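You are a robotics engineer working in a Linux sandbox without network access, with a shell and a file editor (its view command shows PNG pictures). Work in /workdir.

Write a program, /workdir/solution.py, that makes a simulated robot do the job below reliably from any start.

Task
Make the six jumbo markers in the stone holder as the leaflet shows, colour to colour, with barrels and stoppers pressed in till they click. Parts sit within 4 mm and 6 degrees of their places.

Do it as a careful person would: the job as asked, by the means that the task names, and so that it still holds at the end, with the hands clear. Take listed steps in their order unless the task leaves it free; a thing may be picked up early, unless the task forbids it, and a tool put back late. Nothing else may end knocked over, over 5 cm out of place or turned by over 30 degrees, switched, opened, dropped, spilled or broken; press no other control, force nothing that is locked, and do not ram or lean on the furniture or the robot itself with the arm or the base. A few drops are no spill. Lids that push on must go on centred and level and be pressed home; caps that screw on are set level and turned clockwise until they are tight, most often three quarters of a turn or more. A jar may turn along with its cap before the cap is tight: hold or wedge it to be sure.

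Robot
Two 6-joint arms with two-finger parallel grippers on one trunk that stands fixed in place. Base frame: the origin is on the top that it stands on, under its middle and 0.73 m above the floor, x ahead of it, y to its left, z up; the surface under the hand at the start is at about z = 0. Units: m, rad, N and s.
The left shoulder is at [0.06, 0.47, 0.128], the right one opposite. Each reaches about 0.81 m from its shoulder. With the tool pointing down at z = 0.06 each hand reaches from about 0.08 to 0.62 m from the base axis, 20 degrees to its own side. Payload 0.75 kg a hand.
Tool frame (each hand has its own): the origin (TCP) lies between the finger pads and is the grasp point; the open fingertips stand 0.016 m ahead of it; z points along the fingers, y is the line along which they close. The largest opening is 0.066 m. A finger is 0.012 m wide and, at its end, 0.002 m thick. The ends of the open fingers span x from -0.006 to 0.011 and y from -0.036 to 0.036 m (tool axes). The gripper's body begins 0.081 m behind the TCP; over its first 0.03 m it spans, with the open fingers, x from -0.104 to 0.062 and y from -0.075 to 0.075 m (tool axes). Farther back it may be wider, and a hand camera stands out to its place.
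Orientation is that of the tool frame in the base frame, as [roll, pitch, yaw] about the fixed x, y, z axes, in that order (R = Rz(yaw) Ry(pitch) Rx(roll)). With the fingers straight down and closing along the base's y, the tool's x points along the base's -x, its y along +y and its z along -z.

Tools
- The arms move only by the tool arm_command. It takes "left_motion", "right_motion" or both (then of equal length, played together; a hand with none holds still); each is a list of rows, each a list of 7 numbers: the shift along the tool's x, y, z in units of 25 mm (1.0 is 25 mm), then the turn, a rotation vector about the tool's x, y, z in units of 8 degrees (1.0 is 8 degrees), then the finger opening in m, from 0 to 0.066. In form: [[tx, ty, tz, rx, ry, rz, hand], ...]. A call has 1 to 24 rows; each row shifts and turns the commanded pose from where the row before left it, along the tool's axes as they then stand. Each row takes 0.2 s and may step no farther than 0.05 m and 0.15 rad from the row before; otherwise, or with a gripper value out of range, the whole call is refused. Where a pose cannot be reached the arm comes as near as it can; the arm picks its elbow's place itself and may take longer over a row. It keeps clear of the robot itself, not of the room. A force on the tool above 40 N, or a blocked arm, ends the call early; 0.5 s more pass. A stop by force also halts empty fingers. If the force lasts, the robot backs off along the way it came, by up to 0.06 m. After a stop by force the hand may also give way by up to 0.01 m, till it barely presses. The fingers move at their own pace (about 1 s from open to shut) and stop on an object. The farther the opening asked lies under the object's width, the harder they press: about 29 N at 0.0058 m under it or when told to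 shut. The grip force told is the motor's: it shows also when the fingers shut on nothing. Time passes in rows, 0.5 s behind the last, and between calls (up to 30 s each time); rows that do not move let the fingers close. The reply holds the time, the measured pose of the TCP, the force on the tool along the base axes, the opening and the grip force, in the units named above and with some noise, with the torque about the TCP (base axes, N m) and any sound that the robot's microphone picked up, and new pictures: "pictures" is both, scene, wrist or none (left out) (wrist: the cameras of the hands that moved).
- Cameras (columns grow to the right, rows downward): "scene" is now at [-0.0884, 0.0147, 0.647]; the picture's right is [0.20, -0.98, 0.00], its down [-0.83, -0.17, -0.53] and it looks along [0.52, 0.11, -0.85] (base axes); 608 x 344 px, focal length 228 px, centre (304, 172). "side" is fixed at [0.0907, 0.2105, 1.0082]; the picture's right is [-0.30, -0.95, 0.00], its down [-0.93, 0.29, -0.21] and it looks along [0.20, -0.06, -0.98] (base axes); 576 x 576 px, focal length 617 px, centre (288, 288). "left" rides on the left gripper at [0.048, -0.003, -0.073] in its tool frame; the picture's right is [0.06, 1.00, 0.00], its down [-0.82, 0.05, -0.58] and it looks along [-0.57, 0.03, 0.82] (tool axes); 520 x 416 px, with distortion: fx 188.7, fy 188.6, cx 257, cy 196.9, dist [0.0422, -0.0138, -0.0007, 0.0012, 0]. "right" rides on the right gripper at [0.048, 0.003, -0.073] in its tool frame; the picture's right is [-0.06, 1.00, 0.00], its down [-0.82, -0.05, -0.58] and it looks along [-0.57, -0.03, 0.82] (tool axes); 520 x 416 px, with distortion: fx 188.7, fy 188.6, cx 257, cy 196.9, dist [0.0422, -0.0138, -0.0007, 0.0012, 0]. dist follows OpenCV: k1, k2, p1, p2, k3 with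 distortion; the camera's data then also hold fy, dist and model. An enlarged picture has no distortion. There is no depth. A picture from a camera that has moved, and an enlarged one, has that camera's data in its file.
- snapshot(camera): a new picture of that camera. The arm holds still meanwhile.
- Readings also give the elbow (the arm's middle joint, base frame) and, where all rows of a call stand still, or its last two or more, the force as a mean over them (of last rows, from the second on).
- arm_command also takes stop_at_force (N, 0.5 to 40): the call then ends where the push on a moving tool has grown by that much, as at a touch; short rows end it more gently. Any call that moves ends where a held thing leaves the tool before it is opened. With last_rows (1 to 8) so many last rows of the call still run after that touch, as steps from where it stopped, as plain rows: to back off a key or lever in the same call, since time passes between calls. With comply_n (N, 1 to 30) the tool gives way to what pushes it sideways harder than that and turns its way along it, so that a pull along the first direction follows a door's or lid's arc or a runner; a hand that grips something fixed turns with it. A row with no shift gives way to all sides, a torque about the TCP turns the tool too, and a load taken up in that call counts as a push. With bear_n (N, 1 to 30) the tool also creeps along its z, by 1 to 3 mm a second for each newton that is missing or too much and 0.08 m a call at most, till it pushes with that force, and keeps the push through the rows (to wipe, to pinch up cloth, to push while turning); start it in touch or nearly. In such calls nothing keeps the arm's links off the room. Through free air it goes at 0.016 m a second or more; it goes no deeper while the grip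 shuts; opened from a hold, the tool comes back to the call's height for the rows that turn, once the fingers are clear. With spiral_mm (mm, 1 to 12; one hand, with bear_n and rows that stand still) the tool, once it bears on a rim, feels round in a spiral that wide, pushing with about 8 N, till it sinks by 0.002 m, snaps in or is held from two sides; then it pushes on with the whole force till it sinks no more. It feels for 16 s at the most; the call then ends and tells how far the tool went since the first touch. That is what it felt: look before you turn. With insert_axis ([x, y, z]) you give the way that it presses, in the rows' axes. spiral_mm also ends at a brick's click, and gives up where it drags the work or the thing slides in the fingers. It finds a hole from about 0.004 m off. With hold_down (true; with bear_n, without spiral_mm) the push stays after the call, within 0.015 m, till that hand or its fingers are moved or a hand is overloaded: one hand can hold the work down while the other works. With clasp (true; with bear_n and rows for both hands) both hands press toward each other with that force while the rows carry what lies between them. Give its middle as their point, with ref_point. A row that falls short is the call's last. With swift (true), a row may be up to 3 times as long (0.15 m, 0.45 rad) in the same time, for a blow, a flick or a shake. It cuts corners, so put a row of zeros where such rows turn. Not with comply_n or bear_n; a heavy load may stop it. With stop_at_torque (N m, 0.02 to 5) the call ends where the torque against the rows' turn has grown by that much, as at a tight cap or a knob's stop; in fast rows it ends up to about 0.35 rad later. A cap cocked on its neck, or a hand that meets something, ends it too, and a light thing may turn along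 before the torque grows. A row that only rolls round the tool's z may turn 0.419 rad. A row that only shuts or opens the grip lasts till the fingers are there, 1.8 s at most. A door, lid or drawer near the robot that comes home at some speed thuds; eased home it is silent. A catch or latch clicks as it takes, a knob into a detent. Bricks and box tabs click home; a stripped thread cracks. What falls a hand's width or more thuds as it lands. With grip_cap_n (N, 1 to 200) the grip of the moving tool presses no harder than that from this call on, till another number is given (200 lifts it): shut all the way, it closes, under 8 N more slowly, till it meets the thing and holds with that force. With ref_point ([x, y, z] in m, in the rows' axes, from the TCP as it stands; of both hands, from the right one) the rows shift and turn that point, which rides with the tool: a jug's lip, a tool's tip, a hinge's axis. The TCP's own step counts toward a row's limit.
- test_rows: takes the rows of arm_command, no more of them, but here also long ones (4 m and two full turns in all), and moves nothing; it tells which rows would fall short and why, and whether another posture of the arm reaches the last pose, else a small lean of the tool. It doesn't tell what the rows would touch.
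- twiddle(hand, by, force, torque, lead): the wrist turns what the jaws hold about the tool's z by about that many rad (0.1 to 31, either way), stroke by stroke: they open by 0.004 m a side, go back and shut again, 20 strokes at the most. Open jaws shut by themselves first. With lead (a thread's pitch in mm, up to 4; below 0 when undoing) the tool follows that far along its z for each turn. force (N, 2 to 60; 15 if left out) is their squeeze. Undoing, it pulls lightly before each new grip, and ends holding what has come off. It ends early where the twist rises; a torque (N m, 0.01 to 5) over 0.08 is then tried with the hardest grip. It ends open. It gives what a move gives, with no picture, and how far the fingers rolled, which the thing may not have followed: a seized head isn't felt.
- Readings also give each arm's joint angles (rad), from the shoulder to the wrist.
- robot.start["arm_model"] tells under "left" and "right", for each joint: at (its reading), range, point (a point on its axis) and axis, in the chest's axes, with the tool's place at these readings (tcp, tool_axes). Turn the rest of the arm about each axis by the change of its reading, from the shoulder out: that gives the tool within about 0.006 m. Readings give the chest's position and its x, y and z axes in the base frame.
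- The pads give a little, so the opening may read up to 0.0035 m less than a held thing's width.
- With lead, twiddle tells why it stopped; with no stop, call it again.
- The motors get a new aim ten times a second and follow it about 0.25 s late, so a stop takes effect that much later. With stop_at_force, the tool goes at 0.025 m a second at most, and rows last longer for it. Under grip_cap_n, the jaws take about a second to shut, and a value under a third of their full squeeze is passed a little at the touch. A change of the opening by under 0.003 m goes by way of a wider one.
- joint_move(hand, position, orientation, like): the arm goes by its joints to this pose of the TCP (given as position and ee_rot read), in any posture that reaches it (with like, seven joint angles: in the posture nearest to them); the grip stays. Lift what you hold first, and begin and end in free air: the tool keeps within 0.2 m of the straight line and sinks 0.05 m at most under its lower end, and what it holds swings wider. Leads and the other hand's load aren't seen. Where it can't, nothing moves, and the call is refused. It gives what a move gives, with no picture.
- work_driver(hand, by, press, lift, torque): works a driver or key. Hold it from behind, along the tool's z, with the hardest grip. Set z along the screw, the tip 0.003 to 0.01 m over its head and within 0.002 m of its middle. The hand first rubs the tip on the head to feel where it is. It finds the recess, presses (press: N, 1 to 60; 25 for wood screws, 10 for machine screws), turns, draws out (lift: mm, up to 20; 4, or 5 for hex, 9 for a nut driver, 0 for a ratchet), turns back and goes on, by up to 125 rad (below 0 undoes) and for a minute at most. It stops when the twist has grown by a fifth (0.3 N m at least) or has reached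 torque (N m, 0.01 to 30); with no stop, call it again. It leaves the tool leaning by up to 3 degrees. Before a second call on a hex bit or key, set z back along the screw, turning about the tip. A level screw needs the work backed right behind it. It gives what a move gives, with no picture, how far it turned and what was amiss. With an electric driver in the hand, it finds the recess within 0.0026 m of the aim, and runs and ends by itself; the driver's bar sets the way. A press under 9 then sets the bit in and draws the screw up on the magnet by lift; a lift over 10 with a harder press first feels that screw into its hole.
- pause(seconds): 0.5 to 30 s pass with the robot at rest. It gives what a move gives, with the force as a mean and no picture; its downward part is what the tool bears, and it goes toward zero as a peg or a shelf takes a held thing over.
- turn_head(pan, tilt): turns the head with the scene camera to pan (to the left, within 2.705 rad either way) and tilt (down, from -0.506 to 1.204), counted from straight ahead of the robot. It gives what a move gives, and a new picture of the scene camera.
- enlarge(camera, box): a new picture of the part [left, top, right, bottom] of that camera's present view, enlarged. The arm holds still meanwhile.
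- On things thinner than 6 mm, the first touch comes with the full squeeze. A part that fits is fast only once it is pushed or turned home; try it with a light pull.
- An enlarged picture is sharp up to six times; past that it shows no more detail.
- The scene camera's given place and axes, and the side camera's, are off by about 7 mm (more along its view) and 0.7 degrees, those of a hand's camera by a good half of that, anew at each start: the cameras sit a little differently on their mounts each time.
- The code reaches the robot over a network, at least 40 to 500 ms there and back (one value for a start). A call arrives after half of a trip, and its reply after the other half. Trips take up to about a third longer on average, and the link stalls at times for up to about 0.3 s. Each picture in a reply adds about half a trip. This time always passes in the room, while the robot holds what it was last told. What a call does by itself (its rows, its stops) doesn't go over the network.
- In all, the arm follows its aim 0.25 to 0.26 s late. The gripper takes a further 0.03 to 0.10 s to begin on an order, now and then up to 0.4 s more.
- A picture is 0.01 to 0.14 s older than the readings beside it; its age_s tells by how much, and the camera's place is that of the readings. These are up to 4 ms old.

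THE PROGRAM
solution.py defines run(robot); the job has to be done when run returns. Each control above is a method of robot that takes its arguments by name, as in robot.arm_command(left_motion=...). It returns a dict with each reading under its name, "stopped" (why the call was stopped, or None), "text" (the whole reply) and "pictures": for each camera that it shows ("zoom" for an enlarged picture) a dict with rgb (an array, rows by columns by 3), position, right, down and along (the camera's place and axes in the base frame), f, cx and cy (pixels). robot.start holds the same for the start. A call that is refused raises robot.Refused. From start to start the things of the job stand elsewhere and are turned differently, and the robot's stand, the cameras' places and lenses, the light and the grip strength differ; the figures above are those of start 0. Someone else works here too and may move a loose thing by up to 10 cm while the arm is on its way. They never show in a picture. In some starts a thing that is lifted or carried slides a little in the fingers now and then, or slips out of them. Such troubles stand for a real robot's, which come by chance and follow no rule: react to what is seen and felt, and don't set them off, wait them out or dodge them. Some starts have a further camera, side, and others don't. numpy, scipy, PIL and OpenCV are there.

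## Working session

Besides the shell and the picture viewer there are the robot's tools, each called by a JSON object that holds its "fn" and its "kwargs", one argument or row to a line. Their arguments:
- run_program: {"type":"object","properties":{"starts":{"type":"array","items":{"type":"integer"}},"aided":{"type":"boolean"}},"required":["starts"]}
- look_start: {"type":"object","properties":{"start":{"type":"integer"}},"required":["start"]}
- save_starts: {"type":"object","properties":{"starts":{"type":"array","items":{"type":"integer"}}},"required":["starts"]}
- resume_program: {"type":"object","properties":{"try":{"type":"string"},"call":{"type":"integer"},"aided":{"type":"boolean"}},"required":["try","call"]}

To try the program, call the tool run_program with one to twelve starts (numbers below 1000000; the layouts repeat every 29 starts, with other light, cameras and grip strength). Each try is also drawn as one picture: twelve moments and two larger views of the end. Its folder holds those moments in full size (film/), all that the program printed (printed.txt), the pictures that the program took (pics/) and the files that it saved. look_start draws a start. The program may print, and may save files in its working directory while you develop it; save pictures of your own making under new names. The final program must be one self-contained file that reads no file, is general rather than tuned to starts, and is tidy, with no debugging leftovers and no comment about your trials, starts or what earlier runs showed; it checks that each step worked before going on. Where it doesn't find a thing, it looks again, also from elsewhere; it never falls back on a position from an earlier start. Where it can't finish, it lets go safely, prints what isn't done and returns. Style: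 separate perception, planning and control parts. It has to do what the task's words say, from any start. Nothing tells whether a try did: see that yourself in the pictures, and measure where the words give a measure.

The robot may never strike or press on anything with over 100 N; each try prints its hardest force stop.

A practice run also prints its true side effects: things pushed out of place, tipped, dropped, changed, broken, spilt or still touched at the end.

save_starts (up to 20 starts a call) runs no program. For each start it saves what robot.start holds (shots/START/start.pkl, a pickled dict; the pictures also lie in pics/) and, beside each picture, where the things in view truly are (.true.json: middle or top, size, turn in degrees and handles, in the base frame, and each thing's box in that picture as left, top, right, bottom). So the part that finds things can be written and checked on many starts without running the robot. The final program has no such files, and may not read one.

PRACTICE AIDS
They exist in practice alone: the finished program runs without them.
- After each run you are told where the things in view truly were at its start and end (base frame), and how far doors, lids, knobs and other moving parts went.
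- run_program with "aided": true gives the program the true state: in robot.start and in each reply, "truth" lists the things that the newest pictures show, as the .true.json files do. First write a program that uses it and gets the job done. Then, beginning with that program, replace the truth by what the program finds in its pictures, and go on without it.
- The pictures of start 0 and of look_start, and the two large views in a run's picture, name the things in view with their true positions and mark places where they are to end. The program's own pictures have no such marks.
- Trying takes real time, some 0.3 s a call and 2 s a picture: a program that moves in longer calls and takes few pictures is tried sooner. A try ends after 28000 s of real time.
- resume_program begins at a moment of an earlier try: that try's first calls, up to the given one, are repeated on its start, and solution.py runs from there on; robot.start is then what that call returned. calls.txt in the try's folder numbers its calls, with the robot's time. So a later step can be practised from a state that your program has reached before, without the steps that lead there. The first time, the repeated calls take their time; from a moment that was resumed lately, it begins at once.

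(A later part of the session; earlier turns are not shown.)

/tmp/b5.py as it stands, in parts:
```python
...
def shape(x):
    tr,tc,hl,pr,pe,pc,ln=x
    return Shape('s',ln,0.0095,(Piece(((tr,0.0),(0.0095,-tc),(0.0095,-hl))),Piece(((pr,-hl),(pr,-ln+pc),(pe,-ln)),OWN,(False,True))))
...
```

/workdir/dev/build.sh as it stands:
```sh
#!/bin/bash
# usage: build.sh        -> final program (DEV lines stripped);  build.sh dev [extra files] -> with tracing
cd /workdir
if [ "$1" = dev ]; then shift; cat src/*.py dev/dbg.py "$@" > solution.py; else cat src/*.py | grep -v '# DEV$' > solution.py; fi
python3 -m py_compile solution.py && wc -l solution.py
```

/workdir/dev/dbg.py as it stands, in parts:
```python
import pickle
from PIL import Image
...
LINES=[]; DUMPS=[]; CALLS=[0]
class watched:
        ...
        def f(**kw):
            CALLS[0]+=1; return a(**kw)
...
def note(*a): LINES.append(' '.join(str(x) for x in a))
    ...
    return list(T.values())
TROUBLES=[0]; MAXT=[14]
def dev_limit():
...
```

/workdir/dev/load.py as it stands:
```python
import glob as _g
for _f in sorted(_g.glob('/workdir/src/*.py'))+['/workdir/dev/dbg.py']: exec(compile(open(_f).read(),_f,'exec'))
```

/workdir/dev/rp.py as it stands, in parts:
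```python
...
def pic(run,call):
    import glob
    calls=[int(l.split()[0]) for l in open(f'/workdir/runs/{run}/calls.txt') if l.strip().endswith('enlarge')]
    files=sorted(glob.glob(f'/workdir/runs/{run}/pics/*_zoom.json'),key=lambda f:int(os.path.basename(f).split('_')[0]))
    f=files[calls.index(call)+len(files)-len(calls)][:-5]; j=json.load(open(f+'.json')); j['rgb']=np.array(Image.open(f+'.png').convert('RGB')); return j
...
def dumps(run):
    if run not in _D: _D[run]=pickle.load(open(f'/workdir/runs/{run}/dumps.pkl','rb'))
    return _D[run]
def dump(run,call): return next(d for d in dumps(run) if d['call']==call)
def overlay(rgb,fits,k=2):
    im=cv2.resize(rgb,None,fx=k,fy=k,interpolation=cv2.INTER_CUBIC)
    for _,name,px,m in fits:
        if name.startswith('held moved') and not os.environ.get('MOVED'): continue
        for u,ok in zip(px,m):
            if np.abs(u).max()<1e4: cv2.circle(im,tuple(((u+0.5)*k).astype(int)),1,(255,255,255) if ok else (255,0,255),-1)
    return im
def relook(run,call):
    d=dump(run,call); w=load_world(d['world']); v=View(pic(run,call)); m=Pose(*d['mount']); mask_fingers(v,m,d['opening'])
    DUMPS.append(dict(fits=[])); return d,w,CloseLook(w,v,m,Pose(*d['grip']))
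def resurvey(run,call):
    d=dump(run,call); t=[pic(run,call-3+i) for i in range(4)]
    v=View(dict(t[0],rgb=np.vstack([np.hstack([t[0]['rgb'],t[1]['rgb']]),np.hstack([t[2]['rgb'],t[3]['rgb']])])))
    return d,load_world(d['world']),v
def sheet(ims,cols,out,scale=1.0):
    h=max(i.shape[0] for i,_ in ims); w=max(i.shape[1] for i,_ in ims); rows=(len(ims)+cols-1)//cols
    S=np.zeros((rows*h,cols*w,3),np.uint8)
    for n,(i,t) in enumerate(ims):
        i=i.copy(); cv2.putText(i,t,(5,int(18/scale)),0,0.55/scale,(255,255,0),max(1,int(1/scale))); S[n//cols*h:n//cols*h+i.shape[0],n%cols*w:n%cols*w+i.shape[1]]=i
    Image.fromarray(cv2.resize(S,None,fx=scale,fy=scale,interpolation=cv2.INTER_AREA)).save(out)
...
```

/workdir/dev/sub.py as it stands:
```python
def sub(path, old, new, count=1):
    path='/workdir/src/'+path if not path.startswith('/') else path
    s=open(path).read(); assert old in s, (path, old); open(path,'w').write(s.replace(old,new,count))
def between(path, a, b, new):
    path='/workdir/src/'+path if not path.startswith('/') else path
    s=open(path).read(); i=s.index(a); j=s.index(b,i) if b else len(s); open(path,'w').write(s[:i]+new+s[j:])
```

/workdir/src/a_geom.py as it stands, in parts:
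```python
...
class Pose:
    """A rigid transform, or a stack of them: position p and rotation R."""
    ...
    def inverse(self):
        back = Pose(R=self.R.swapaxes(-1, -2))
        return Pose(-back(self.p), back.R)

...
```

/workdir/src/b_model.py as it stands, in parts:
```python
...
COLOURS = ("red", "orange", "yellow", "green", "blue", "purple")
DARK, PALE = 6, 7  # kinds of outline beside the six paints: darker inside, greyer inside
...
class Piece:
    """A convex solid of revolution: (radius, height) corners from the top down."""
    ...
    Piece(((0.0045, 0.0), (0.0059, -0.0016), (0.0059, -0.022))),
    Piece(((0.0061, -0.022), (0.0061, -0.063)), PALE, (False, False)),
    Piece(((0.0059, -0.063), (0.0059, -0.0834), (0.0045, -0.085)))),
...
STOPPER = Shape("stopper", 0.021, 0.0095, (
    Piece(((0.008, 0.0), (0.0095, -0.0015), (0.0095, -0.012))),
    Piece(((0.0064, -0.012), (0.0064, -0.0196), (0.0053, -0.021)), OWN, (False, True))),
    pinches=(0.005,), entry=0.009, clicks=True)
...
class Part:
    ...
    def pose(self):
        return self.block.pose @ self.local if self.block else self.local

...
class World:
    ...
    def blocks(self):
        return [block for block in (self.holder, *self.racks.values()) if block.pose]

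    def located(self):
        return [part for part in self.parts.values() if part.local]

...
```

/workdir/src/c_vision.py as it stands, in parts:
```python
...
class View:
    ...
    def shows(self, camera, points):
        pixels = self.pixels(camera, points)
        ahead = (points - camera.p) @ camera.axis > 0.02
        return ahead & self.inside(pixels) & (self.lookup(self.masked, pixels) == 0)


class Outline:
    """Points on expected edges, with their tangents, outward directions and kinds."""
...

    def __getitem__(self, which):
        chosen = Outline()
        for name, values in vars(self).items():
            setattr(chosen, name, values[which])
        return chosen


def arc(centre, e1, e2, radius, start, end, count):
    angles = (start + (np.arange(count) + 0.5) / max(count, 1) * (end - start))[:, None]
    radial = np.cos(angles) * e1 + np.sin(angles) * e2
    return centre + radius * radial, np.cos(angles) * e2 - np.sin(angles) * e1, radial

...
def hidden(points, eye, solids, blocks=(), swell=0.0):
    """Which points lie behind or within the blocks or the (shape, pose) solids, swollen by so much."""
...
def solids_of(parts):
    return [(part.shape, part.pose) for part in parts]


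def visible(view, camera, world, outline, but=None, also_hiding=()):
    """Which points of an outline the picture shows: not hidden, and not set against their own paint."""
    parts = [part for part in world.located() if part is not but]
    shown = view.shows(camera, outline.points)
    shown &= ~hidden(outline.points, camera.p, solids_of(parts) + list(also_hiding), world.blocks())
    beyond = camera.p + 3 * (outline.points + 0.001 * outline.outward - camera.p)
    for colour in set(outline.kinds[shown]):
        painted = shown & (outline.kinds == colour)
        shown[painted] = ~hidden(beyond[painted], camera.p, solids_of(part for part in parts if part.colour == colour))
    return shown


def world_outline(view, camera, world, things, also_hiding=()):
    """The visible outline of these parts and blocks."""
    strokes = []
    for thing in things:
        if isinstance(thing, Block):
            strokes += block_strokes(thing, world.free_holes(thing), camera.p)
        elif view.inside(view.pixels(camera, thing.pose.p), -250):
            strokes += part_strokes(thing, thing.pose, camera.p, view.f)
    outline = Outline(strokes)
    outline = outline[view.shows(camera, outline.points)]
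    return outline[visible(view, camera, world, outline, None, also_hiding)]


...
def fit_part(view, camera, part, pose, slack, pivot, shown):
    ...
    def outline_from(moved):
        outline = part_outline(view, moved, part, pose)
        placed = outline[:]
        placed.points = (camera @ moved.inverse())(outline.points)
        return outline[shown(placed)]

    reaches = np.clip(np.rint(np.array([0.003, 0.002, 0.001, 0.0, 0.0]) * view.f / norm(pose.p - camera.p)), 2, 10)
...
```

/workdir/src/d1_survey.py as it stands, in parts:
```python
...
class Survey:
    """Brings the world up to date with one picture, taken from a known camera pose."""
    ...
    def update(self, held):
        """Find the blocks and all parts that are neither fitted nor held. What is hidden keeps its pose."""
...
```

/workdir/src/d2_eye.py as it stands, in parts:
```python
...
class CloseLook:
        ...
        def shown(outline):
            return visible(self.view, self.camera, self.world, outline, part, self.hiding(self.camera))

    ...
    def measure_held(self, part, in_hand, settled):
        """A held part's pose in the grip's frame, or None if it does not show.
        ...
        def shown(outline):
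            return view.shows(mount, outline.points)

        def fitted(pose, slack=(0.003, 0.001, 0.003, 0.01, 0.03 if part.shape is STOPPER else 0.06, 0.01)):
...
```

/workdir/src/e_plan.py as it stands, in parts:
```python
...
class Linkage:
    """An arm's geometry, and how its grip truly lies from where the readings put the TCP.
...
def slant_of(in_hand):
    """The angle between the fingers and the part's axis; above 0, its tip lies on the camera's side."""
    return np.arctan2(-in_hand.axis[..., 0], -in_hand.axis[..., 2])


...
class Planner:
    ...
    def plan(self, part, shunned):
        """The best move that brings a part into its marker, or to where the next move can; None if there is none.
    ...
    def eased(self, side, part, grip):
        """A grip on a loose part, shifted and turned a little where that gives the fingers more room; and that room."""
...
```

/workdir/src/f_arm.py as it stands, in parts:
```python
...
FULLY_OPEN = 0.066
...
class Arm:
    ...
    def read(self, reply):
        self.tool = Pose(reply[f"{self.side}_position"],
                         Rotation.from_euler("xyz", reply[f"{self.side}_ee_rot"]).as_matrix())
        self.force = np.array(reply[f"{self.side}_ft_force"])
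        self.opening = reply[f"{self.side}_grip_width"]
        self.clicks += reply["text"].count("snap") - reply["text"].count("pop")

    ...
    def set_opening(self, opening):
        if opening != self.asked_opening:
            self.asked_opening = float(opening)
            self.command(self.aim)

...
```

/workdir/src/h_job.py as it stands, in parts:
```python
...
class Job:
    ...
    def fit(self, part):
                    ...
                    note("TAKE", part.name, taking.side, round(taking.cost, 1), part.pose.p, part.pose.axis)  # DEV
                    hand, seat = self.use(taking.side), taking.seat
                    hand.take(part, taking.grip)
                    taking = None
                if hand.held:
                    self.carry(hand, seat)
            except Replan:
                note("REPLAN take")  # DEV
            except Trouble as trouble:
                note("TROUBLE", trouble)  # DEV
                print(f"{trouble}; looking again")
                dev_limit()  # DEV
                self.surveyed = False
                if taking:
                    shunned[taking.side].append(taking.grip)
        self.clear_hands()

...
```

```bash
cd /workdir && cat dev/rp.py dev/see.py dev/tr.sh; dev/tr.sh 017_start1028 "LOOK #311" 14 30 60 | cut -c1-190
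```

```text
exec(open('/workdir/dev/load.py').read())
import json,sys,os
def pic(run,call):
    import glob
    calls=[int(l.split()[0]) for l in open(f'/workdir/runs/{run}/calls.txt') if l.strip().endswith('enlarge')]
    files=sorted(glob.glob(f'/workdir/runs/{run}/pics/*_zoom.json'),key=lambda f:int(os.path.basename(f).split('_')[0]))
    f=files[calls.index(call)+len(files)-len(calls)][:-5]; j=json.load(open(f+'.json')); j['rgb']=np.array(Image.open(f+'.png').convert('RGB')); return j
_D={}
def dumps(run):
    if run not in _D: _D[run]=pickle.load(open(f'/workdir/runs/{run}/dumps.pkl','rb'))
    return _D[run]
def dump(run,call): return next(d for d in dumps(run) if d['call']==call)
def overlay(rgb,fits,k=2):
    im=cv2.resize(rgb,None,fx=k,fy=k,interpolation=cv2.INTER_CUBIC)
    for _,name,px,m in fits:
        if name.startswith('held moved') and not os.environ.get('MOVED'): continue
        for u,ok in zip(px,m):
            if np.abs(u).max()<1e4: cv2.circle(im,tuple(((u+0.5)*k).astype(int)),1,(255,255,255) if ok else (255,0,255),-1)
    return im
def relook(run,call):
    d=dump(run,call); w=load_world(d['world']); v=View(pic(run,call)); m=Pose(*d['mount']); mask_fingers(v,m,d['opening'])
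    DUMPS.append(dict(fits=[])); return d,w,CloseLook(w,v,m,Pose(*d['grip']))
def resurvey(run,call):
    d=dump(run,call); t=[pic(run,call-3+i) for i in range(4)]
    v=View(dict(t[0],rgb=np.vstack([np.hstack([t[0]['rgb'],t[1]['rgb']]),np.hstack([t[2]['rgb'],t[3]['rgb']])])))
    return d,load_world(d['world']),v
def sheet(ims,cols,out,scale=1.0):
    h=max(i.shape[0] for i,_ in ims); w=max(i.shape[1] for i,_ in ims); rows=(len(ims)+cols-1)//cols
    S=np.zeros((rows*h,cols*w,3),np.uint8)
    for n,(i,t) in enumerate(ims):
        i=i.copy(); cv2.putText(i,t,(5,int(18/scale)),0,0.55/scale,(255,255,0),max(1,int(1/scale))); S[n//cols*h:n//cols*h+i.shape[0],n%cols*w:n%cols*w+i.shape[1]]=i
    Image.fromarray(cv2.resize(S,None,fx=scale,fy=scale,interpolation=cv2.INTER_AREA)).save(out)
def world_overlay(v,w,k=1.0):
    cam=v.stated; o=world_outline(v,cam,w,w.blocks()+w.located()); return draw(v,[Fit(cam,o,np.ones(len(o),bool))],k)
exec(open('/workdir/dev/rp.py').read())
# usage: see.py cols scale run:call ...
ims=[]
for a in sys.argv[3:]:
    run,call=a.split(':'); call=int(call); d=dump(run,call)
    if d['kind']=='look': ims.append((overlay(pic(run,call)['rgb'],[f for f in d['fits'] if f[0]==call]),a))
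    else:
        d,w,v=resurvey(run,call); nxt=dumps(run)[dumps(run).index(d)+1:]
        ims.append((world_overlay(v,load_world(nxt[0]['world']) if nxt else w),a))
sheet(ims,int(sys.argv[1]),'/tmp/see.png',float(sys.argv[2]))
#!/bin/bash
# tr.sh run pattern before after
grep -v '   loose' /workdir/runs/$1/trace.txt | grep -B${3:-10} -A${4:-0} -m${5:-9} "$2" | sed 's/np.float64//g' | cut -c1-175
    locate holder 440 0.94 [ 2.57 -1.85  1.86] [-1.    0.17 -0.52]
  offset right [ 0.37  2.51 -0.5 ] [ 1.09  0.17 -6.11]
      [r #304 t=334.5 n=1 p=[215.9 -36.4 265.5] e=[ 0.53  0.05 -2.37] a=0.6 f=[-2.2 -7.9 -3.9] w=10.6]  
      [r #305 t=335.3 n=1 p=[216.2 -35.  258.2] e=[0.83 1.45 1.26] a=0.5 f=[1.2 2.5 2.6] w=10.6]  
  LOOK #306 right span 0.012
    held kept red ink core 87 0.94 [-7.15 -0.1  -3.54] 23.26 [26.42  0.53 74.55]
    locate holder 444 0.97 [-0.15 -0.5  -0.14] [-0.02 -0.02 -0.  ]
  offset right [ 0.23  1.98 -0.65] [ 1.12  0.19 -6.12]
    measure red barrel 81 1.0 [ 0.48 -0.1  -0.02] [0.   0.01 1.  ]
      [r #307 t=337.1 n=1 p=[217.2 -36.2 241.1] e=[ 1.31  1.41 -0.35] a=0.6 f=[1.  3.9 3.1] w=10.6]  
      [r #308 t=337.9 n=1 p=[216.9 -36.6 234. ] e=[ 1.31  0.92 -1.4 ] a=0.7 f=[0.9 5.2 2.9] w=10.6]  
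      [r #309 t=338.7 n=1 p=[217.  -36.2 232.9] e=[ 1.48  0.88 -0.36] a=0.6 f=[1.2 4.6 2.9] w=10.6]  
      [r #310 t=339.6 n=1 p=[216.8 -36.8 229.4] e=[ 1.45  0.12 -1.86] a=0.7 f=[1.2 5.6 2.9] w=10.6]  
  lowered 0 [-0.05  1.07  0.7 ]
  LOOK #311 right span 0.004
    held kept red ink core 66 0.71 [-7.14 -0.1  -3.54] 23.26 [26.42  0.53 74.55]
    held moved red ink core 81 0.81 [-8.77 -0.34 -1.77] 27.32 [30.24  0.91 73.74]
    locate holder 394 0.95 [ 0.06 -0.14 -0.24] [-0.07  0.01  0.1 ]
  offset right [ 0.19  1.83 -0.98] [ 1.1   0.25 -6.22]
    measure red barrel 77 0.95 [ 0.01  0.19 -0.06] [0.   0.01 1.  ]
      [r #312 t=342.0 n=1 p=[217.1 -35.9 229.3] e=[ 1.74 -0.29  1.09] a=0.6 f=[0.8 2.4 2.6] w=10.6]  
      [r #313 t=342.8 n=1 p=[217.1 -35.7 226.2] e=[ 1.98 -0.19  0.98] a=0.7 f=[1.4 2.  3.1] w=10.6]  
      [r #314 t=343.6 n=1 p=[216.7 -36.2 223.1] e=[ 1.85 -0.62 -0.12] a=0.6 f=[1.3 3.2 2.7] w=10.6]  
  lowered 0 [-0.08  0.5   0.76]
  depth -0.7 push 0.0 tip [ 0.08 -0.48  0.74] top [-0.08 -0.21  0.74]
      [r #315 t=344.4 n=1 p=[217.1 -35.8 221.3] e=[ 2.3  -0.43  1.08] a=0.7 f=[1.9 3.2 3.4] w=10.6]  
  depth 1.1 push 0.7 tip [ 0.56  0.06 -1.06] top [ 0.32  0.18 -1.06]
      [r #316 t=345.2 n=1 p=[216.8 -35.7 218.7] e=[ 2.27 -0.26  1.48] a=0.7 f=[0.8 2.1 3.5] w=10.6]  
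  depth 3.6 push 0.8 tip [ 0.33  0.3  -3.65] top [ 0.01  0.27 -3.65]
      [r #317 t=346.0 n=1 p=[215.5 -35.7 213.6] e=[ 1.11 -0.04  1.38] a=0.7 f=[1.2 2.6 3.1] w=10.6]  
  depth 8.7 push 0.4 tip [-1.04  0.34 -8.75] top [-1.28  0.27 -8.75]
      [r #318 t=346.8 n=1 p=[215.5 -36.2 208.7] e=[ 0.55 -0.29  1.48] a=0.6 f=[0.4 2.9 2.7] w=10.6]  
  depth 13.7 push 0.0 tip [ -1.11  -0.3  -13.66] top [ -1.28  -0.22 -13.66]
      [r #319 t=347.6 n=1 p=[215.2 -36.2 204.1] e=[-0.35 -0.29  1.88] a=0.7 f=[-0.3  2.7  2.9] w=10.6]  
  depth 18.3 push 0.2 tip [ -1.34  -0.16 -18.25] top [ -1.58  -0.23 -18.25]
      [r #320 t=348.4 n=1 p=[216.1 -35.8 201.6] e=[-0.2   0.15  4.38] a=0.7 f=[0.2 0.4 2.4] w=10.6]  
  depth 20.7 push -0.3 tip [ -0.39   0.49 -20.74] top [ -0.69   0.16 -20.74]
      [r #321 t=349.2 n=1 p=[216.6 -36.2 195.9] e=[0.   0.02 3.68] a=0.8 f=[-0.5  1.4  2.8] w=10.6]  
  depth 26.4 push 0.1 tip [  0.19   0.23 -26.44] top [ -0.19  -0.25 -26.44]
      [r #322 t=350.1 n=1 p=[216.8 -36.  191.1] e=[0.16 0.34 3.88] a=0.7 f=[0.  1.6 3. ] w=10.6]  
  depth 31.2 push 0.3 tip [  0.31   0.29 -31.24] top [  0.01  -0.04 -31.24]
      [r #323 t=350.9 n=1 p=[216.5 -35.9 186.2] e=[-0.07  0.66  3.98] a=0.8 f=[1.2 2.  3.4] w=10.6]  
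  depth 36.1 push 0.7 tip [  0.09   0.53 -36.14] top [ -0.29   0.05 -36.14]
      [r #324 t=351.7 n=1 p=[216.6 -36.  185.8] e=[ 0.1 -0.1  1.6] a=0.7 f=[-1.3 -1.5 -0.1] w=10.6]  
      [r #325 t=352.7 n=1 p=[216.  -36.2 185.4] e=[-0.5 -0.3  1.2] a=0.5 f=[-1.3 -3.  -0.4] w=26.4]  
```

```bash
cd /workdir && MOVED=1 python3 - <<'E'
exec(open('/workdir/dev/rp.py').read())
ims=[]
for run,call in (('017_start1028',311),('017_start1025',312)):
    d=dump(run,call); rgb=pic(run,call)['rgb']
    for nm in ('held kept','held moved'):
        im=overlay(rgb,[f for f in d['fits'] if f[0]==call and f[1].startswith(nm)],3)
        ims.append((im[300:1100,450:1150],f'{run[-4:]} {nm}'))
sheet(ims,4,'/tmp/see.png',0.6)
E
```

```text
(no output)
```

View /tmp/see.png

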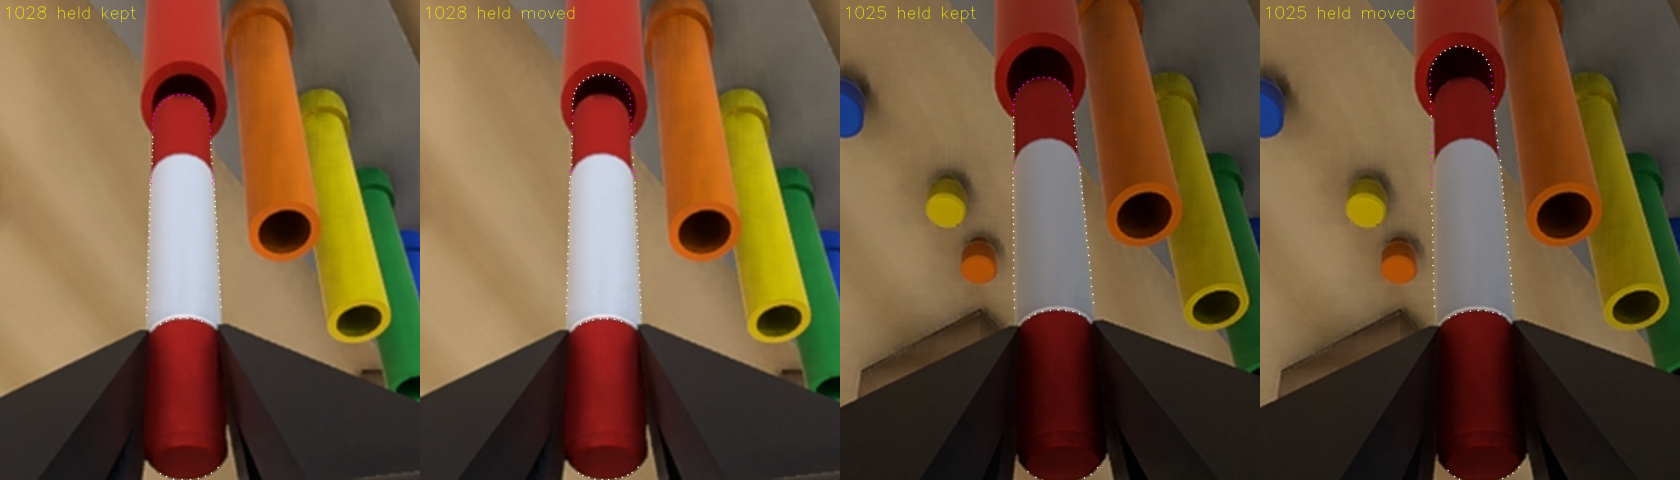

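```bash
cd /workdir && cat dev/sub.py && python3 - <<'E'
exec(open('/workdir/dev/sub.py').read())
sub('b_model', "Piece(((0.0061, -0.022), (0.0061, -0.063)), PALE, (False, False)),", "Piece(((0.0061, -0.022), (0.0061, -0.063)), PALE, (False, True)),") if False else None
E
```

```text
def sub(path, old, new, count=1):
    path='/workdir/src/'+path if not path.startswith('/') else path
    s=open(path).read(); assert old in s, (path, old); open(path,'w').write(s.replace(old,new,count))
def between(path, a, b, new):
    path='/workdir/src/'+path if not path.startswith('/') else path
    s=open(path).read(); i=s.index(a); j=s.index(b,i) if b else len(s); open(path,'w').write(s[:i]+new+s[j:])
```

```bash
cd /workdir && python3 - <<'E'
exec(open('/workdir/dev/sub.py').read())
sub('b_model.py', "Piece(((0.0061, -0.022), (0.0061, -0.063)), PALE, (False, False)),", "Piece(((0.0061, -0.022), (0.0061, -0.063)), PALE, (False, True)),")
between('c_vision.py','def visible(view','def world_outline','''def against_own_paint(eye, outline, parts, swell=0.0):
    """Which points of an outline have one of these parts, in their own colour, right behind them."""
    beyond = eye + 3 * (outline.points + 0.001 * outline.outward - eye)
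    lost = np.zeros(len(outline), bool)
    for colour in set(outline.kinds):
        painted = outline.kinds == colour
        lost[painted] = hidden(beyond[painted], eye, solids_of(part for part in parts if part.colour == colour), swell=swell)
    return lost


def visible(view, camera, world, outline, but=None, also_hiding=()):
    """Which points of an outline the picture shows: not hidden, and not set against their own paint."""
    parts = [part for part in world.located() if part is not but]
    return (view.shows(camera, outline.points) & ~against_own_paint(camera.p, outline, parts)
            & ~hidden(outline.points, camera.p, solids_of(parts) + list(also_hiding), world.blocks()))


''')
sub('c_vision.py','''    def __getitem__(self, which):
        chosen = Outline()
        for name, values in vars(self).items():
            setattr(chosen, name, values[which])
        return chosen
''','''    def __getitem__(self, which):
        chosen = Outline()
        for name, values in vars(self).items():
            setattr(chosen, name, values[which])
        return chosen

    def moved(self, pose):
        moved = self[:]
        moved.points, moved.tangents, moved.outward = pose(self.points), self.tangents @ pose.R.T, self.outward @ pose.R.T
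        return moved
''')
sub('c_vision.py','''        placed = outline[:]
        placed.points = (camera @ moved.inverse())(outline.points)
        return outline[shown(placed)]
''','''        return outline[shown(outline.moved(camera @ moved.inverse()))]
''')
sub('d2_eye.py','''            return view.shows(mount, outline.points)
''','''            lost = against_own_paint(self.camera.p, outline.moved(self.grip), self.world.located(), 0.001)
            return view.shows(mount, outline.points) & ~(lost & settled)
''')
E
cat > /tmp/t2.py <<'E'
exec(open('/workdir/dev/rp.py').read())
# held cores: all looks, chained
for run in sys.argv[1:]:
    ih=None; last=None
    for d in dumps(run):
        if d['kind']!='look' or not d['held'] or KIND not in d['held']: last=None if d['kind']=='look' else last; continue
        if last!=d['held']: ih=Pose(*d['in_hand']); print('\n',run[-4:],d['call'],d['held'][:6],end=' ')
        last=d['held']; LINES.clear()
        _,w,look=relook(run,d['call']); p=w.named[d['held']]
        new=look.measure_held(p,ih,d['settled'])
        old=[f for f in d['fits'] if f[0]==d['call']]
        if new is None: print('NONE',end=' | '); continue
        ih=new; t=new(p.shape.tip)*1000
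        print(f"{'S' if d['settled'] else ''}{len(LINES)} {LINES[0].split()[5] if 'ink' in d['held'] else LINES[0].split()[4]}/{LINES[0].split()[6] if 'ink' in d['held'] else LINES[0].split()[5]} {np.degrees(slant_of(new)):.1f} {t[0]:.1f},{t[2]:.1f}",end=' | ')
E
sed -i '1a KIND=os.environ.get("KIND","core")' /tmp/t2.py; export OMP_NUM_THREADS=1 OPENBLAS_NUM_THREADS=1; (python3 /tmp/t2.py 017_start10{22,24,25} > /tmp/a.txt & python3 /tmp/t2.py 017_start10{26,27,28} >/tmp/b.txt; wait); cat /tmp/a.txt /tmp/b.txt
```

```text
 1022 305 red in 1 105/0.95 22.6 25.9,74.8 | 1 102/0.92 22.6 25.9,74.8 | S1 104/0.94 22.6 25.9,74.8 | 
 1022 346 red in 1 112/0.92 30.7 34.5,71.3 | 2 103/0.84 30.9 34.5,71.6 | S1 97/0.92 30.9 34.5,71.6 | 
 1022 394 orange 2 97/0.82 49.9 38.7,44.1 | 2 95/0.8 49.8 38.8,44.0 | S2 77/0.71 49.8 38.8,44.0 | 
 1022 442 yellow 1 113/0.92 32.2 36.0,69.5 | 1 108/0.88 32.1 36.0,69.3 | S1 99/0.93 32.1 36.0,69.3 | 
 1022 487 green  1 117/0.95 32.5 37.7,69.9 | 1 107/0.87 32.4 37.7,69.9 | S1 104/0.95 32.4 37.7,69.9 | 
 1022 536 blue i 1 124/0.99 33.2 37.7,69.7 | 1 120/0.96 33.2 37.7,69.7 | S1 108/0.99 33.2 37.7,69.7 | 
 1022 581 purple 1 122/0.97 32.2 38.0,70.4 | 1 122/0.97 32.1 38.0,70.4 | S1 106/0.96 32.1 38.0,70.4 | 
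 1024 320 red in 1 113/0.97 41.6 32.7,49.2 | 1 113/0.97 41.7 32.7,49.2 | S1 108/0.96 41.7 32.7,49.2 | 
 1024 366 orange 1 111/0.96 41.4 33.0,51.2 | 1 110/0.96 41.3 33.0,51.2 | S1 100/0.96 41.3 33.0,51.2 | 
 1024 411 yellow 1 117/0.91 32.8 37.9,70.4 | 1 122/0.95 32.7 38.0,70.4 | S1 106/0.95 32.7 38.0,70.4 | 
 1024 454 green  1 115/0.93 32.6 36.1,70.9 | 1 115/0.93 32.5 36.1,70.9 | S1 101/0.94 32.5 36.1,70.9 | 
 1024 498 blue i 1 112/0.99 22.7 26.1,74.7 | 1 112/0.99 22.7 26.1,74.7 | S1 94/0.99 22.7 26.1,74.7 | 
 1024 541 purple 1 94/0.85 22.3 26.1,75.3 | 1 108/0.98 22.4 26.2,75.4 | S1 91/0.97 22.4 26.2,75.4 | 
 1025 303 red in 1 96/0.87 23.2 26.7,74.9 | 1 104/0.95 23.2 26.7,75.0 | S1 85/0.93 23.2 26.7,75.0 | 
 1025 346 orange 1 105/0.94 23.4 26.8,73.9 | 1 103/0.92 23.4 26.8,73.9 | S2 74/0.8 23.4 26.8,73.9 | 
 1025 390 yellow 1 107/0.87 31.3 34.9,69.6 | 1 108/0.88 31.2 34.9,69.7 | S1 96/0.89 31.2 34.9,69.7 | 
 1025 435 green  1 115/0.92 32.8 37.5,69.0 | 1 115/0.92 32.8 37.4,69.0 | S1 100/0.91 32.8 37.4,69.0 | 
 1025 470 blue i 1 118/0.91 32.7 38.4,70.1 | 2 94/0.72 32.8 38.4,70.1 | S2 86/0.75 32.8 38.4,70.1 | 
 1025 514 purple 1 115/0.92 32.0 36.4,70.5 | 2 99/0.79 32.1 36.4,70.6 | S2 79/0.72 32.1 36.4,70.6 | 
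 1026 311 red in 2 107/0.84 33.2 38.6,69.9 | 1 115/0.9 33.2 38.6,69.9 | S1 101/0.9 33.2 38.6,69.9 | 
 1026 349 orange 1 115/0.91 31.6 36.8,71.1 | 1 121/0.95 31.7 36.8,71.0 | S1 106/0.95 31.7 36.8,71.0 | 
 1026 389 yellow 1 109/0.87 32.6 36.1,69.4 | 1 119/0.95 32.5 36.1,69.4 | S1 102/0.94 32.5 36.1,69.4 | 
 1026 432 green  1 101/0.88 24.6 28.8,74.4 | 1 105/0.91 24.5 28.8,74.5 | S1 90/0.94 24.5 28.8,74.5 | 
 1026 475 blue i 1 105/0.91 23.4 27.1,74.3 | 1 109/0.96 23.3 27.1,74.3 | S1 88/0.94 23.3 27.1,74.3 | 
 1026 519 purple 1 112/0.96 24.4 28.1,74.7 | 1 102/0.87 24.5 28.1,74.9 | S1 93/0.94 24.5 28.1,74.9 | 
 1027 305 red in 2 92/0.81 49.1 37.3,45.7 | 2 95/0.84 49.1 37.3,45.7 | 2 93/0.82 49.0 37.3,45.6 | 2 93/0.82 49.1 37.4,45.5 | 1 97/0.86 49.1 37.4,45.4 | 2 96/0.85 49.0 37.5,45.3 | 2 96/0.85 49.0 37.5,45.2 | 1 97/0.86 49.1 37.6,45.1 | 1 104/0.9 49.6 37.7,45.4 | 1 103/0.91 49.0 37.6,45.2 | S2 88/0.78 49.0 37.6,45.2 | 
 1027 426 orange 1 96/0.95 41.4 32.1,51.0 | 1 93/0.92 41.3 32.1,51.0 | S1 84/0.93 41.3 32.1,51.0 | 1 94/0.94 41.2 32.1,50.9 | 1 95/0.93 41.5 32.1,51.0 | S1 80/0.92 41.5 32.1,51.0 | 
 1027 489 yellow 1 111/0.92 32.2 37.1,69.9 | 1 112/0.91 32.2 37.1,70.1 | S1 94/0.9 32.2 37.1,70.1 | 
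 1027 535 green  1 95/0.95 41.0 31.7,49.2 | 1 95/0.95 41.1 31.7,49.3 | S1 89/0.95 41.1 31.7,49.3 | 
 1027 581 blue i 1 118/0.94 32.2 37.9,69.9 | 1 115/0.92 32.2 37.9,70.0 | S1 99/0.92 32.2 37.9,70.0 | 
 1027 625 purple 2 94/0.79 32.5 34.4,68.1 | 2 88/0.74 32.5 34.4,68.1 | S2 75/0.74 32.6 34.5,67.8 | 
 1027 668 red in 1 115/0.95 31.5 35.2,71.1 | 1 114/0.94 31.5 35.2,71.1 | S1 95/0.91 31.5 35.2,71.1 | 
 1028 303 red in 1 103/0.94 23.3 26.4,74.5 | 1 103/0.94 23.3 26.4,74.5 | S1 82/0.91 23.3 26.4,74.5 | 
 1028 347 orange 1 106/0.95 24.2 27.9,74.8 | 1 106/0.95 24.3 28.0,74.8 | S1 88/0.94 24.3 28.0,74.8 | 
 1028 390 yellow 1 105/0.94 22.5 26.4,76.1 | 1 106/0.95 22.6 26.5,76.1 | S1 83/0.92 22.6 26.5,76.1 | 
 1028 431 green  1 120/0.95 32.4 36.9,70.2 | 1 120/0.95 32.4 36.9,70.2 | S1 103/0.94 32.4 36.9,70.2 | 
 1028 472 blue i 1 122/0.95 33.0 38.5,69.8 | 1 124/0.97 33.1 38.6,69.8 | S1 110/0.98 33.1 38.6,69.8 | 
 1028 513 purple 1 106/1.0 42.0 34.4,50.1 | 1 106/0.99 42.1 34.4,50.1 | S1 95/0.99 42.1 34.4,50.1 | 
```

```bash
cd /workdir && cat > /tmp/t3.py <<'E'
exec(open('/workdir/dev/rp.py').read())
import time
for run in sys.argv[1:]:
    ds=[d for d in dumps(run) if d['kind']=='survey']
    w=None
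    for d in ds[:3]:
        _,w,v=resurvey(run,d['call']); LINES.clear(); t=time.time()
        Survey(w,v,v.stated).update([])
        out=[' '.join(l.split()[-3:]) for l in LINES if l.startswith('  block')]
        print(run[-4:],d['call'],f'{time.time()-t:.0f}s',out[-1:], [l.split()[3] for l in LINES if l.startswith('  found')], 'missing',[p.name for p in w.parts.values() if not p.local and not p.fitted],flush=True)
    links={s:Linkage(np.array([0.06,y,0.128])) for s,y in (('left',0.47),('right',-0.47))}
    P=Planner(w,links); res=[]
    for c in range(6):
        p=w.parts[STOPPER,c]
        if p.local and not p.fitted:
            t=time.time(); m=P.plan(p,{'left':[],'right':[]})
            res.append(f"{COLOURS[c][:3]} "+(f"{m.side[0]} {m.cost:.1f} {'F' if m.seat.host else 'relay'} room {P.eased(m.side,p,m.grip)[1]*1000:.1f} {time.time()-t:.0f}s" if m else 'NONE'))
    print('   ',res,flush=True)
E
export OMP_NUM_THREADS=1 OPENBLAS_NUM_THREADS=1; (timeout 570 python3 /tmp/t3.py 017_start10{19,21,22,24,26,28} > /tmp/a.txt 2>&1 & timeout 570 python3 /tmp/t3.py 017_start10{20,23,25,27,29,30} >/tmp/b.txt 2>&1; wait); cat /tmp/a.txt /tmp/b.txt; python3 -m pyflakes <(cat src/*.py | grep -v '# DEV$') 2>&1 | head
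```

```text
1019 11 15s ['411 0.88 6'] ['0.84', '1.04', '0.56', '1.01', '1.1', '1.07'] missing ['yellow stopper']
1019 296 11s ['112 1.0 0'] ['0.57', '1.07', '0.75', '0.97', '1.1', '1.07'] missing []
1019 343 14s ['112 1.0 0'] ['core', '0.81', '1.01', '0.73', '0.93', '1.1', '1.1'] missing []
    ['red l 3.0 F room 1.0 0s', 'ora r 0.4 F room 12.2 1s', 'yel r 0.6 F room 9.9 1s', 'gre r 0.1 F room 11.9 1s', 'blu r 0.9 F room 8.3 1s', 'pur r 0.4 F room 11.9 1s']
1021 11 15s ['379 0.82 6'] ['1.1', '0.54', '1.1', '1.07', '0.86', '1.04'] missing ['orange stopper']
1021 301 9s ['131 0.96 0'] ['1.1', '0.54', '1.07', '1.03', '0.86', '1.04'] missing ['orange stopper']
1021 633 11s ['131 0.96 0'] ['core', '1.1', '1.07', '1.1', '1.07', '0.88', '1.04'] missing ['purple ink core']
    ['red l 0.6 F room 5.4 0s', 'ora r 3.3 relay room 9.7 1s', 'yel l 0.3 F room 12.8 1s', 'gre r 1.6 F room 11.5 0s', 'blu r 4.8 F room -1.3 2s', 'pur l 0.3 F room 9.0 1s']
1022 11 13s ['394 0.84 6'] ['1.1', '1.1', '0.79', '1.1', '1.01', '0.98'] missing []
1022 285 5s ['121 1.0 0'] ['1.1', '1.1', '0.82', '1.1', '1.01', '0.98'] missing []
1022 609 7s ['120 1.0 0'] ['1.1', '1.04', '0.97', '1.1', '1.01', '0.98'] missing []
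    ['red l 1.9 F room 8.9 0s', 'ora r 2.8 F room 6.6 0s', 'yel r 3.7 F room 2.8 0s', 'gre l 0.7 F room 7.0 1s', 'blu l 0.2 F room 12.8 1s', 'pur l 0.1 F room 12.2 0s']
1024 11 16s ['387 0.91 6'] ['1.1', '1.07', '0.84', '1.01', '1.1', '0.82'] missing []
1024 299 8s ['106 0.95 0'] ['1.1', '1.04', '0.0', '1.04', '1.1', '0.78'] missing []
1024 571 8s ['106 0.95 0'] ['1.1', '1.04', '0.0', '1.04', '1.1', '0.78'] missing []
    ['red l 0.2 F room 11.2 1s', 'ora r 1.5 F room 9.6 0s', 'yel r 1.3 F room 6.4 0s', 'gre l 0.1 F room 12.3 0s', 'blu r 0.2 F room 7.9 1s', 'pur r 8.5 relay room 0.8 3s']
1026 11 13s ['440 0.92 6'] ['1.01', '1.1', '0.98', '0.0', '1.03', '1.03'] missing ['green stopper']
1026 290 6s ['96 0.86 0'] ['0.93', '1.1', '0.95', '0.0', '1.06', '1.03'] missing ['green stopper']
1026 550 6s ['96 0.86 0'] ['1.0', '1.1', '0.92', '1.04', '1.05', '1.07'] missing []
    ['red r 2.3 F room 4.2 0s', 'ora l 0.4 F room 12.8 0s', 'yel r 0.1 F room 12.2 0s', 'gre r 0.3 F room 8.0 0s', 'blu r 1.9 F room 4.2 0s', 'pur r 0.6 F room 8.3 0s']
1028 11 14s ['413 0.94 6'] ['1.04', '1.05', '1.1', '1.01', '1.1', '1.03'] missing []
1028 283 11s ['109 0.97 0'] ['1.04', '0.99', '1.1', '1.04', '1.1', '1.07'] missing []
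1028 539 7s ['109 0.97 0'] ['1.04', '0.98', '1.1', '1.04', '1.1', '1.07'] missing []
    ['red l 0.1 F room 12.2 0s', 'ora r 2.8 F room 1.0 0s', 'yel r 0.3 F room 12.2 0s', 'gre l 0.1 F room 8.8 0s', 'blu r 3.4 F room 1.9 0s', 'pur r 1.9 F room 7.5 0s']
1020 11 15s ['365 0.89 6'] ['0.98', '1.01', '1.06', '1.04', '1.04', '1.1'] missing []
1020 110 8s ['297 0.91 4'] ['0.98', '1.01', '1.06', '1.04', '1.01', '1.07'] missing []
1020 141 9s ['246 0.91 3'] ['0.0', '0.98', '0.95', '1.06', '1.04', '1.04', '1.07'] missing ['yellow barrel']
Traceback (most recent call last):
  File "/tmp/t3.py", line 16, in <module>
    t=time.time(); m=P.plan(p,{'left':[],'right':[]})
                     ~~~~~~^^^^^^^^^^^^^^^^^^^^^^^^^^
  File "/workdir/src/e_plan.py", line 272, in plan
    sides, final, ways = list(self.linkages), self.world.final_seat(part), holds(part.shape)
                                              ~~~~~~~~~~~~~~~~~~~~~^^^^^^
  File "/workdir/src/b_model.py", line 206, in final_seat
    return Seat(host.pose.shifted((shape.length - shape.entry) * host.pose.axis),
                ^^^^^^^^^^^^^^^^^
AttributeError: 'NoneType' object has no attribute 'shifted'
python3.13: No module named pyflakes
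```

```bash
cd /workdir && python3 - <<'E'
exec(open('/workdir/dev/sub.py').read())
sub('h_job.py','''            except Trouble as trouble:
                note("TROUBLE", trouble)  # DEV
''','''            except (Trouble, ValueError, self.robot.Refused) as trouble:
                note("TROUBLE", trouble, "" if isinstance(trouble, Trouble) else traceback.format_exc())  # DEV
''')
sub('f_arm.py','self.asked_opening = float(opening)','self.asked_opening = float(min(opening, FULLY_OPEN))')
sub('/workdir/dev/dbg.py','import pickle','import pickle, traceback')
between('/workdir/dev/dbg.py','TROUBLES=[0]',None,'''TROUBLES=[0]; MAXT=[16]
class DevLimit(BaseException): pass
def dev_limit():
    TROUBLES[0]+=1
    if TROUBLES[0]>=MAXT[0]: raise DevLimit
_run=run
def run(robot):
    TROUBLES[0]=0; CALLS[0]=0; LINES.clear(); DUMPS.clear()
    try: _run(robot)
    except DevLimit: print('dev limit')
''')
E
dev/build.sh dev; cp -r src old/src_018
```

```text
2093 solution.py
```

{"fn": "run_program", "kwargs": {
  "starts": [1031,1032,1033,1034]
}}

```text
start 1031: the program ran to its end; ended at 1229 s after 931 calls; force stops 0; side effects: none; picture: runs/018_start1031/film.png
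truly, at the start (base frame, m): stone marker holder middle [0.219, 0.117, 0.02], turned -12.0 degrees; red ink core middle [0.347, -0.153, 0.047], turned -90.0 degrees; orange ink core middle [0.395, -0.153, 0.047], turned -90.0 degrees; yellow ink core middle [0.347, -0.057, 0.047], turned -90.0 degrees; green ink core middle [0.395, -0.105, 0.047], turned -90.0 degrees; blue ink core middle [0.347, -0.105, 0.047], turned -90.0 degrees; purple ink core middle [0.395, -0.057, 0.047], turned -90.0 degrees; red marker barrel middle [0.333, 0.433, 0.071], turned -64.0 degrees; red end stopper middle [0.48, -0.104, 0.011], turned -137.0 degrees; orange marker barrel middle [0.269, 0.455, 0.071], turned -64.0 degrees; orange end stopper middle [0.266, -0.206, 0.011], turned 37.0 degrees; yellow marker barrel middle [0.354, 0.39, 0.071], turned -64.0 degrees; yellow end stopper middle [0.157, 0.016, 0.011], turned 163.0 degrees; green marker barrel middle [0.312, 0.369, 0.071], turned -64.0 degrees; green end stopper middle [0.305, -0.007, 0.011], turned 149.0 degrees; blue marker barrel middle [0.312, 0.476, 0.071], turned -64.0 degrees
truly, at the end (base frame, m): stone marker holder middle [0.219, 0.117, 0.02], turned -12.0 degrees; red ink core middle [0.117, 0.14, 0.087], turned -86.0 degrees; orange ink core middle [0.158, 0.13, 0.088], turned -17.0 degrees; yellow ink core middle [0.199, 0.121, 0.087], turned -91.0 degrees; green ink core middle [0.24, 0.113, 0.087], turned -111.0 degrees; blue ink core middle [0.282, 0.104, 0.087], turned -80.0 degrees; purple ink core middle [0.323, 0.094, 0.087], turned -71.0 degrees; red marker barrel middle [0.116, 0.14, 0.075], turned -161.0 degrees; red end stopper middle [0.116, 0.14, 0.142], turned -60.0 degrees; orange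 marker barrel middle [0.157, 0.131, 0.076], turned 155.0 degrees; orange end stopper middle [0.158, 0.131, 0.143], turned 20.0 degrees; yellow marker barrel middle [0.199, 0.121, 0.075], turned 138.0 degrees; yellow end stopper middle [0.199, 0.121, 0.142], turned -169.0 degrees; green marker barrel middle [0.24, 0.113, 0.075], turned -50.0 degrees; green end stopper middle [0.24, 0.113, 0.142], turned -175.0 degrees; blue marker barrel middle [0.281, 0.104, 0.075], turned 142.0 degrees
the purple stopper is not where it was; looking again
All six markers are made.

start 1032: the program ran to its end; ended at 1403 s after 965 calls; force stops 0; side effects: none; picture: runs/018_start1032/film.png
truly, at the start (base frame, m): stone marker holder middle [0.256, 0.208, 0.02], turned -28.0 degrees; red ink core middle [0.312, -0.146, 0.047], turned -89.0 degrees; orange ink core middle [0.36, -0.145, 0.047], turned -89.0 degrees; yellow ink core middle [0.311, -0.05, 0.047], turned -89.0 degrees; green ink core middle [0.36, -0.098, 0.047], turned -89.0 degrees; blue ink core middle [0.312, -0.098, 0.047], turned -89.0 degrees; purple ink core middle [0.359, -0.05, 0.047], turned -89.0 degrees; red marker barrel middle [0.31, 0.403, 0.071], turned -102.0 degrees; red end stopper middle [0.31, -0.183, 0.011], turned 43.0 degrees; orange marker barrel middle [0.273, 0.46, 0.071], turned -102.0 degrees; orange end stopper middle [0.154, 0.071, 0.011], turned 85.0 degrees; yellow marker barrel middle [0.3, 0.356, 0.071], turned -102.0 degrees; yellow end stopper middle [0.424, 0.129, 0.011], turned 122.0 degrees; green marker barrel middle [0.253, 0.366, 0.071], turned -102.0 degrees; green end stopper middle [0.485, -0.106, 0.011], turned 136.0 degrees; blue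 marker barrel middle [0.32, 0.45, 0.071], turned -102.0 degrees
truly, at the end (base frame, m): stone marker holder middle [0.256, 0.208, 0.02], turned -28.0 degrees; red ink core middle [0.164, 0.257, 0.087], turned -74.0 degrees; orange ink core middle [0.2, 0.236, 0.087], turned -22.0 degrees; yellow ink core middle [0.238, 0.217, 0.087], turned -105.0 degrees; green ink core middle [0.274, 0.196, 0.087], turned -65.0 degrees; blue ink core middle [0.312, 0.178, 0.087], turned -71.0 degrees; purple ink core middle [0.349, 0.157, 0.087], turned -74.0 degrees; red marker barrel middle [0.163, 0.257, 0.075], turned -161.0 degrees; red end stopper middle [0.164, 0.257, 0.142], turned 14.0 degrees; orange marker barrel middle [0.2, 0.237, 0.075], turned 108.0 degrees; orange end stopper middle [0.201, 0.237, 0.142], turned 92.0 degrees; yellow marker barrel middle [0.237, 0.217, 0.075], turned 120.0 degrees; yellow end stopper middle [0.237, 0.217, 0.142], turned -16.0 degrees; green marker barrel middle [0.274, 0.197, 0.075], turned 107.0 degrees; green end stopper middle [0.274, 0.196, 0.142], turned 106.0 degrees; blue marker barrel middle [0.312, 0.178, 0.075], turned 95.0 degrees
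All six markers are made.

start 1033: the program ran to its end; ended at 1232 s after 897 calls; force stops 0; side effects: none; picture: runs/018_start1033/film.png
truly, at the start (base frame, m): stone marker holder middle [0.286, 0.067, 0.02], turned -64.0 degrees; red ink core middle [0.342, -0.252, 0.047], turned -92.0 degrees; orange ink core middle [0.39, -0.254, 0.047], turned -92.0 degrees; yellow ink core middle [0.346, -0.156, 0.047], turned -92.0 degrees; green ink core middle [0.392, -0.206, 0.047], turned -92.0 degrees; blue ink core middle [0.344, -0.204, 0.047], turned -92.0 degrees; purple ink core middle [0.394, -0.158, 0.047], turned -92.0 degrees; red marker barrel middle [0.259, 0.335, 0.071], turned -62.0 degrees; red end stopper middle [0.464, -0.203, 0.011], turned 105.0 degrees; orange marker barrel middle [0.194, 0.354, 0.071], turned -62.0 degrees; orange end stopper middle [0.185, -0.209, 0.011], turned -51.0 degrees; yellow marker barrel middle [0.282, 0.293, 0.071], turned -62.0 degrees; yellow end stopper middle [0.18, -0.145, 0.011], turned 40.0 degrees; green marker barrel middle [0.239, 0.27, 0.071], turned -62.0 degrees; green end stopper middle [0.235, -0.108, 0.011], turned 48.0 degrees; blue marker barrel middle [0.236, 0.377, 0.071], turned -62.0 degrees
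truly, at the end (base frame, m): stone marker holder middle [0.286, 0.067, 0.02], turned -64.0 degrees; red ink core middle [0.24, 0.16, 0.087], turned -94.0 degrees; orange ink core middle [0.259, 0.124, 0.087], turned -93.0 degrees; yellow ink core middle [0.277, 0.086, 0.087], turned -19.0 degrees; green ink core middle [0.296, 0.047, 0.087], turned -93.0 degrees; blue ink core middle [0.313, 0.009, 0.087], turned -97.0 degrees; purple ink core middle [0.332, -0.026, 0.087], turned -78.0 degrees; red marker barrel middle [0.24, 0.161, 0.075], turned -62.0 degrees; red end stopper middle [0.239, 0.161, 0.142], turned 82.0 degrees; orange marker barrel middle [0.258, 0.124, 0.075], turned 17.0 degrees; orange end stopper middle [0.258, 0.124, 0.142], turned 9.0 degrees; yellow marker barrel middle [0.277, 0.085, 0.075], turned -41.0 degrees; yellow end stopper middle [0.277, 0.085, 0.142], turned 54.0 degrees; green marker barrel middle [0.295, 0.047, 0.075], turned -41.0 degrees; green end stopper middle [0.296, 0.047, 0.142], turned 69.0 degrees; blue marker barrel middle [0.314, 0.01, 0.075], turned -65.0 degrees
the right hand met something on its way down; looking again
All six markers are made.

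start 1034: the program ran to its end; ended at 1345 s after 930 calls; force stops 0; side effects: none; picture: runs/018_start1034/film.png
truly, at the start (base frame, m): stone marker holder middle [0.36, 0.127, 0.02], turned 86.0 degrees; red ink core middle [0.343, -0.164, 0.047], turned -86.0 degrees; orange ink core middle [0.391, -0.161, 0.047], turned -86.0 degrees; yellow ink core middle [0.337, -0.068, 0.047], turned -86.0 degrees; green ink core middle [0.388, -0.113, 0.047], turned -86.0 degrees; blue ink core middle [0.34, -0.116, 0.047], turned -86.0 degrees; purple ink core middle [0.384, -0.065, 0.047], turned -86.0 degrees; red marker barrel middle [0.332, 0.419, 0.071], turned -104.0 degrees; red end stopper middle [0.445, -0.192, 0.011], turned -69.0 degrees; orange marker barrel middle [0.297, 0.478, 0.071], turned -104.0 degrees; orange end stopper middle [0.16, 0.104, 0.011], turned -110.0 degrees; yellow marker barrel middle [0.32, 0.373, 0.071], turned -104.0 degrees; yellow end stopper middle [0.282, 0.032, 0.011], turned 41.0 degrees; green marker barrel middle [0.273, 0.385, 0.071], turned -104.0 degrees; green end stopper middle [0.168, -0.2, 0.011], turned 119.0 degrees; blue marker barrel middle [0.343, 0.466, 0.071], turned -104.0 degrees
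truly, at the end (base frame, m): stone marker holder middle [0.36, 0.127, 0.02], turned 86.0 degrees; red ink core middle [0.353, 0.023, 0.087], turned -117.0 degrees; orange ink core middle [0.357, 0.064, 0.087], turned -84.0 degrees; yellow ink core middle [0.359, 0.106, 0.087], turned -106.0 degrees; green ink core middle [0.362, 0.147, 0.087], turned -63.0 degrees; blue ink core middle [0.365, 0.191, 0.087], turned -60.0 degrees; purple ink core middle [0.368, 0.232, 0.087], turned -79.0 degrees; red marker barrel middle [0.353, 0.023, 0.075], turned -156.0 degrees; red end stopper middle [0.353, 0.023, 0.142], turned -136.0 degrees; orange marker barrel middle [0.356, 0.064, 0.075], turned -141.0 degrees; orange end stopper middle [0.357, 0.064, 0.142], turned -135.0 degrees; yellow marker barrel middle [0.359, 0.106, 0.075], turned -131.0 degrees; yellow end stopper middle [0.359, 0.106, 0.142], turned 12.0 degrees; green marker barrel middle [0.362, 0.148, 0.075], turned -145.0 degrees; green end stopper middle [0.362, 0.147, 0.142], turned 140.0 degrees; blue marker barrel middle [0.365, 0.19, 0.075], turned -160.0 degrees
there is no way to take the purple stopper where it seems to be; looking again
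there is no way to take the purple stopper where it seems to be; looking again
there is no way to take the purple stopper where it seems to be; looking again
All six markers are made.
```

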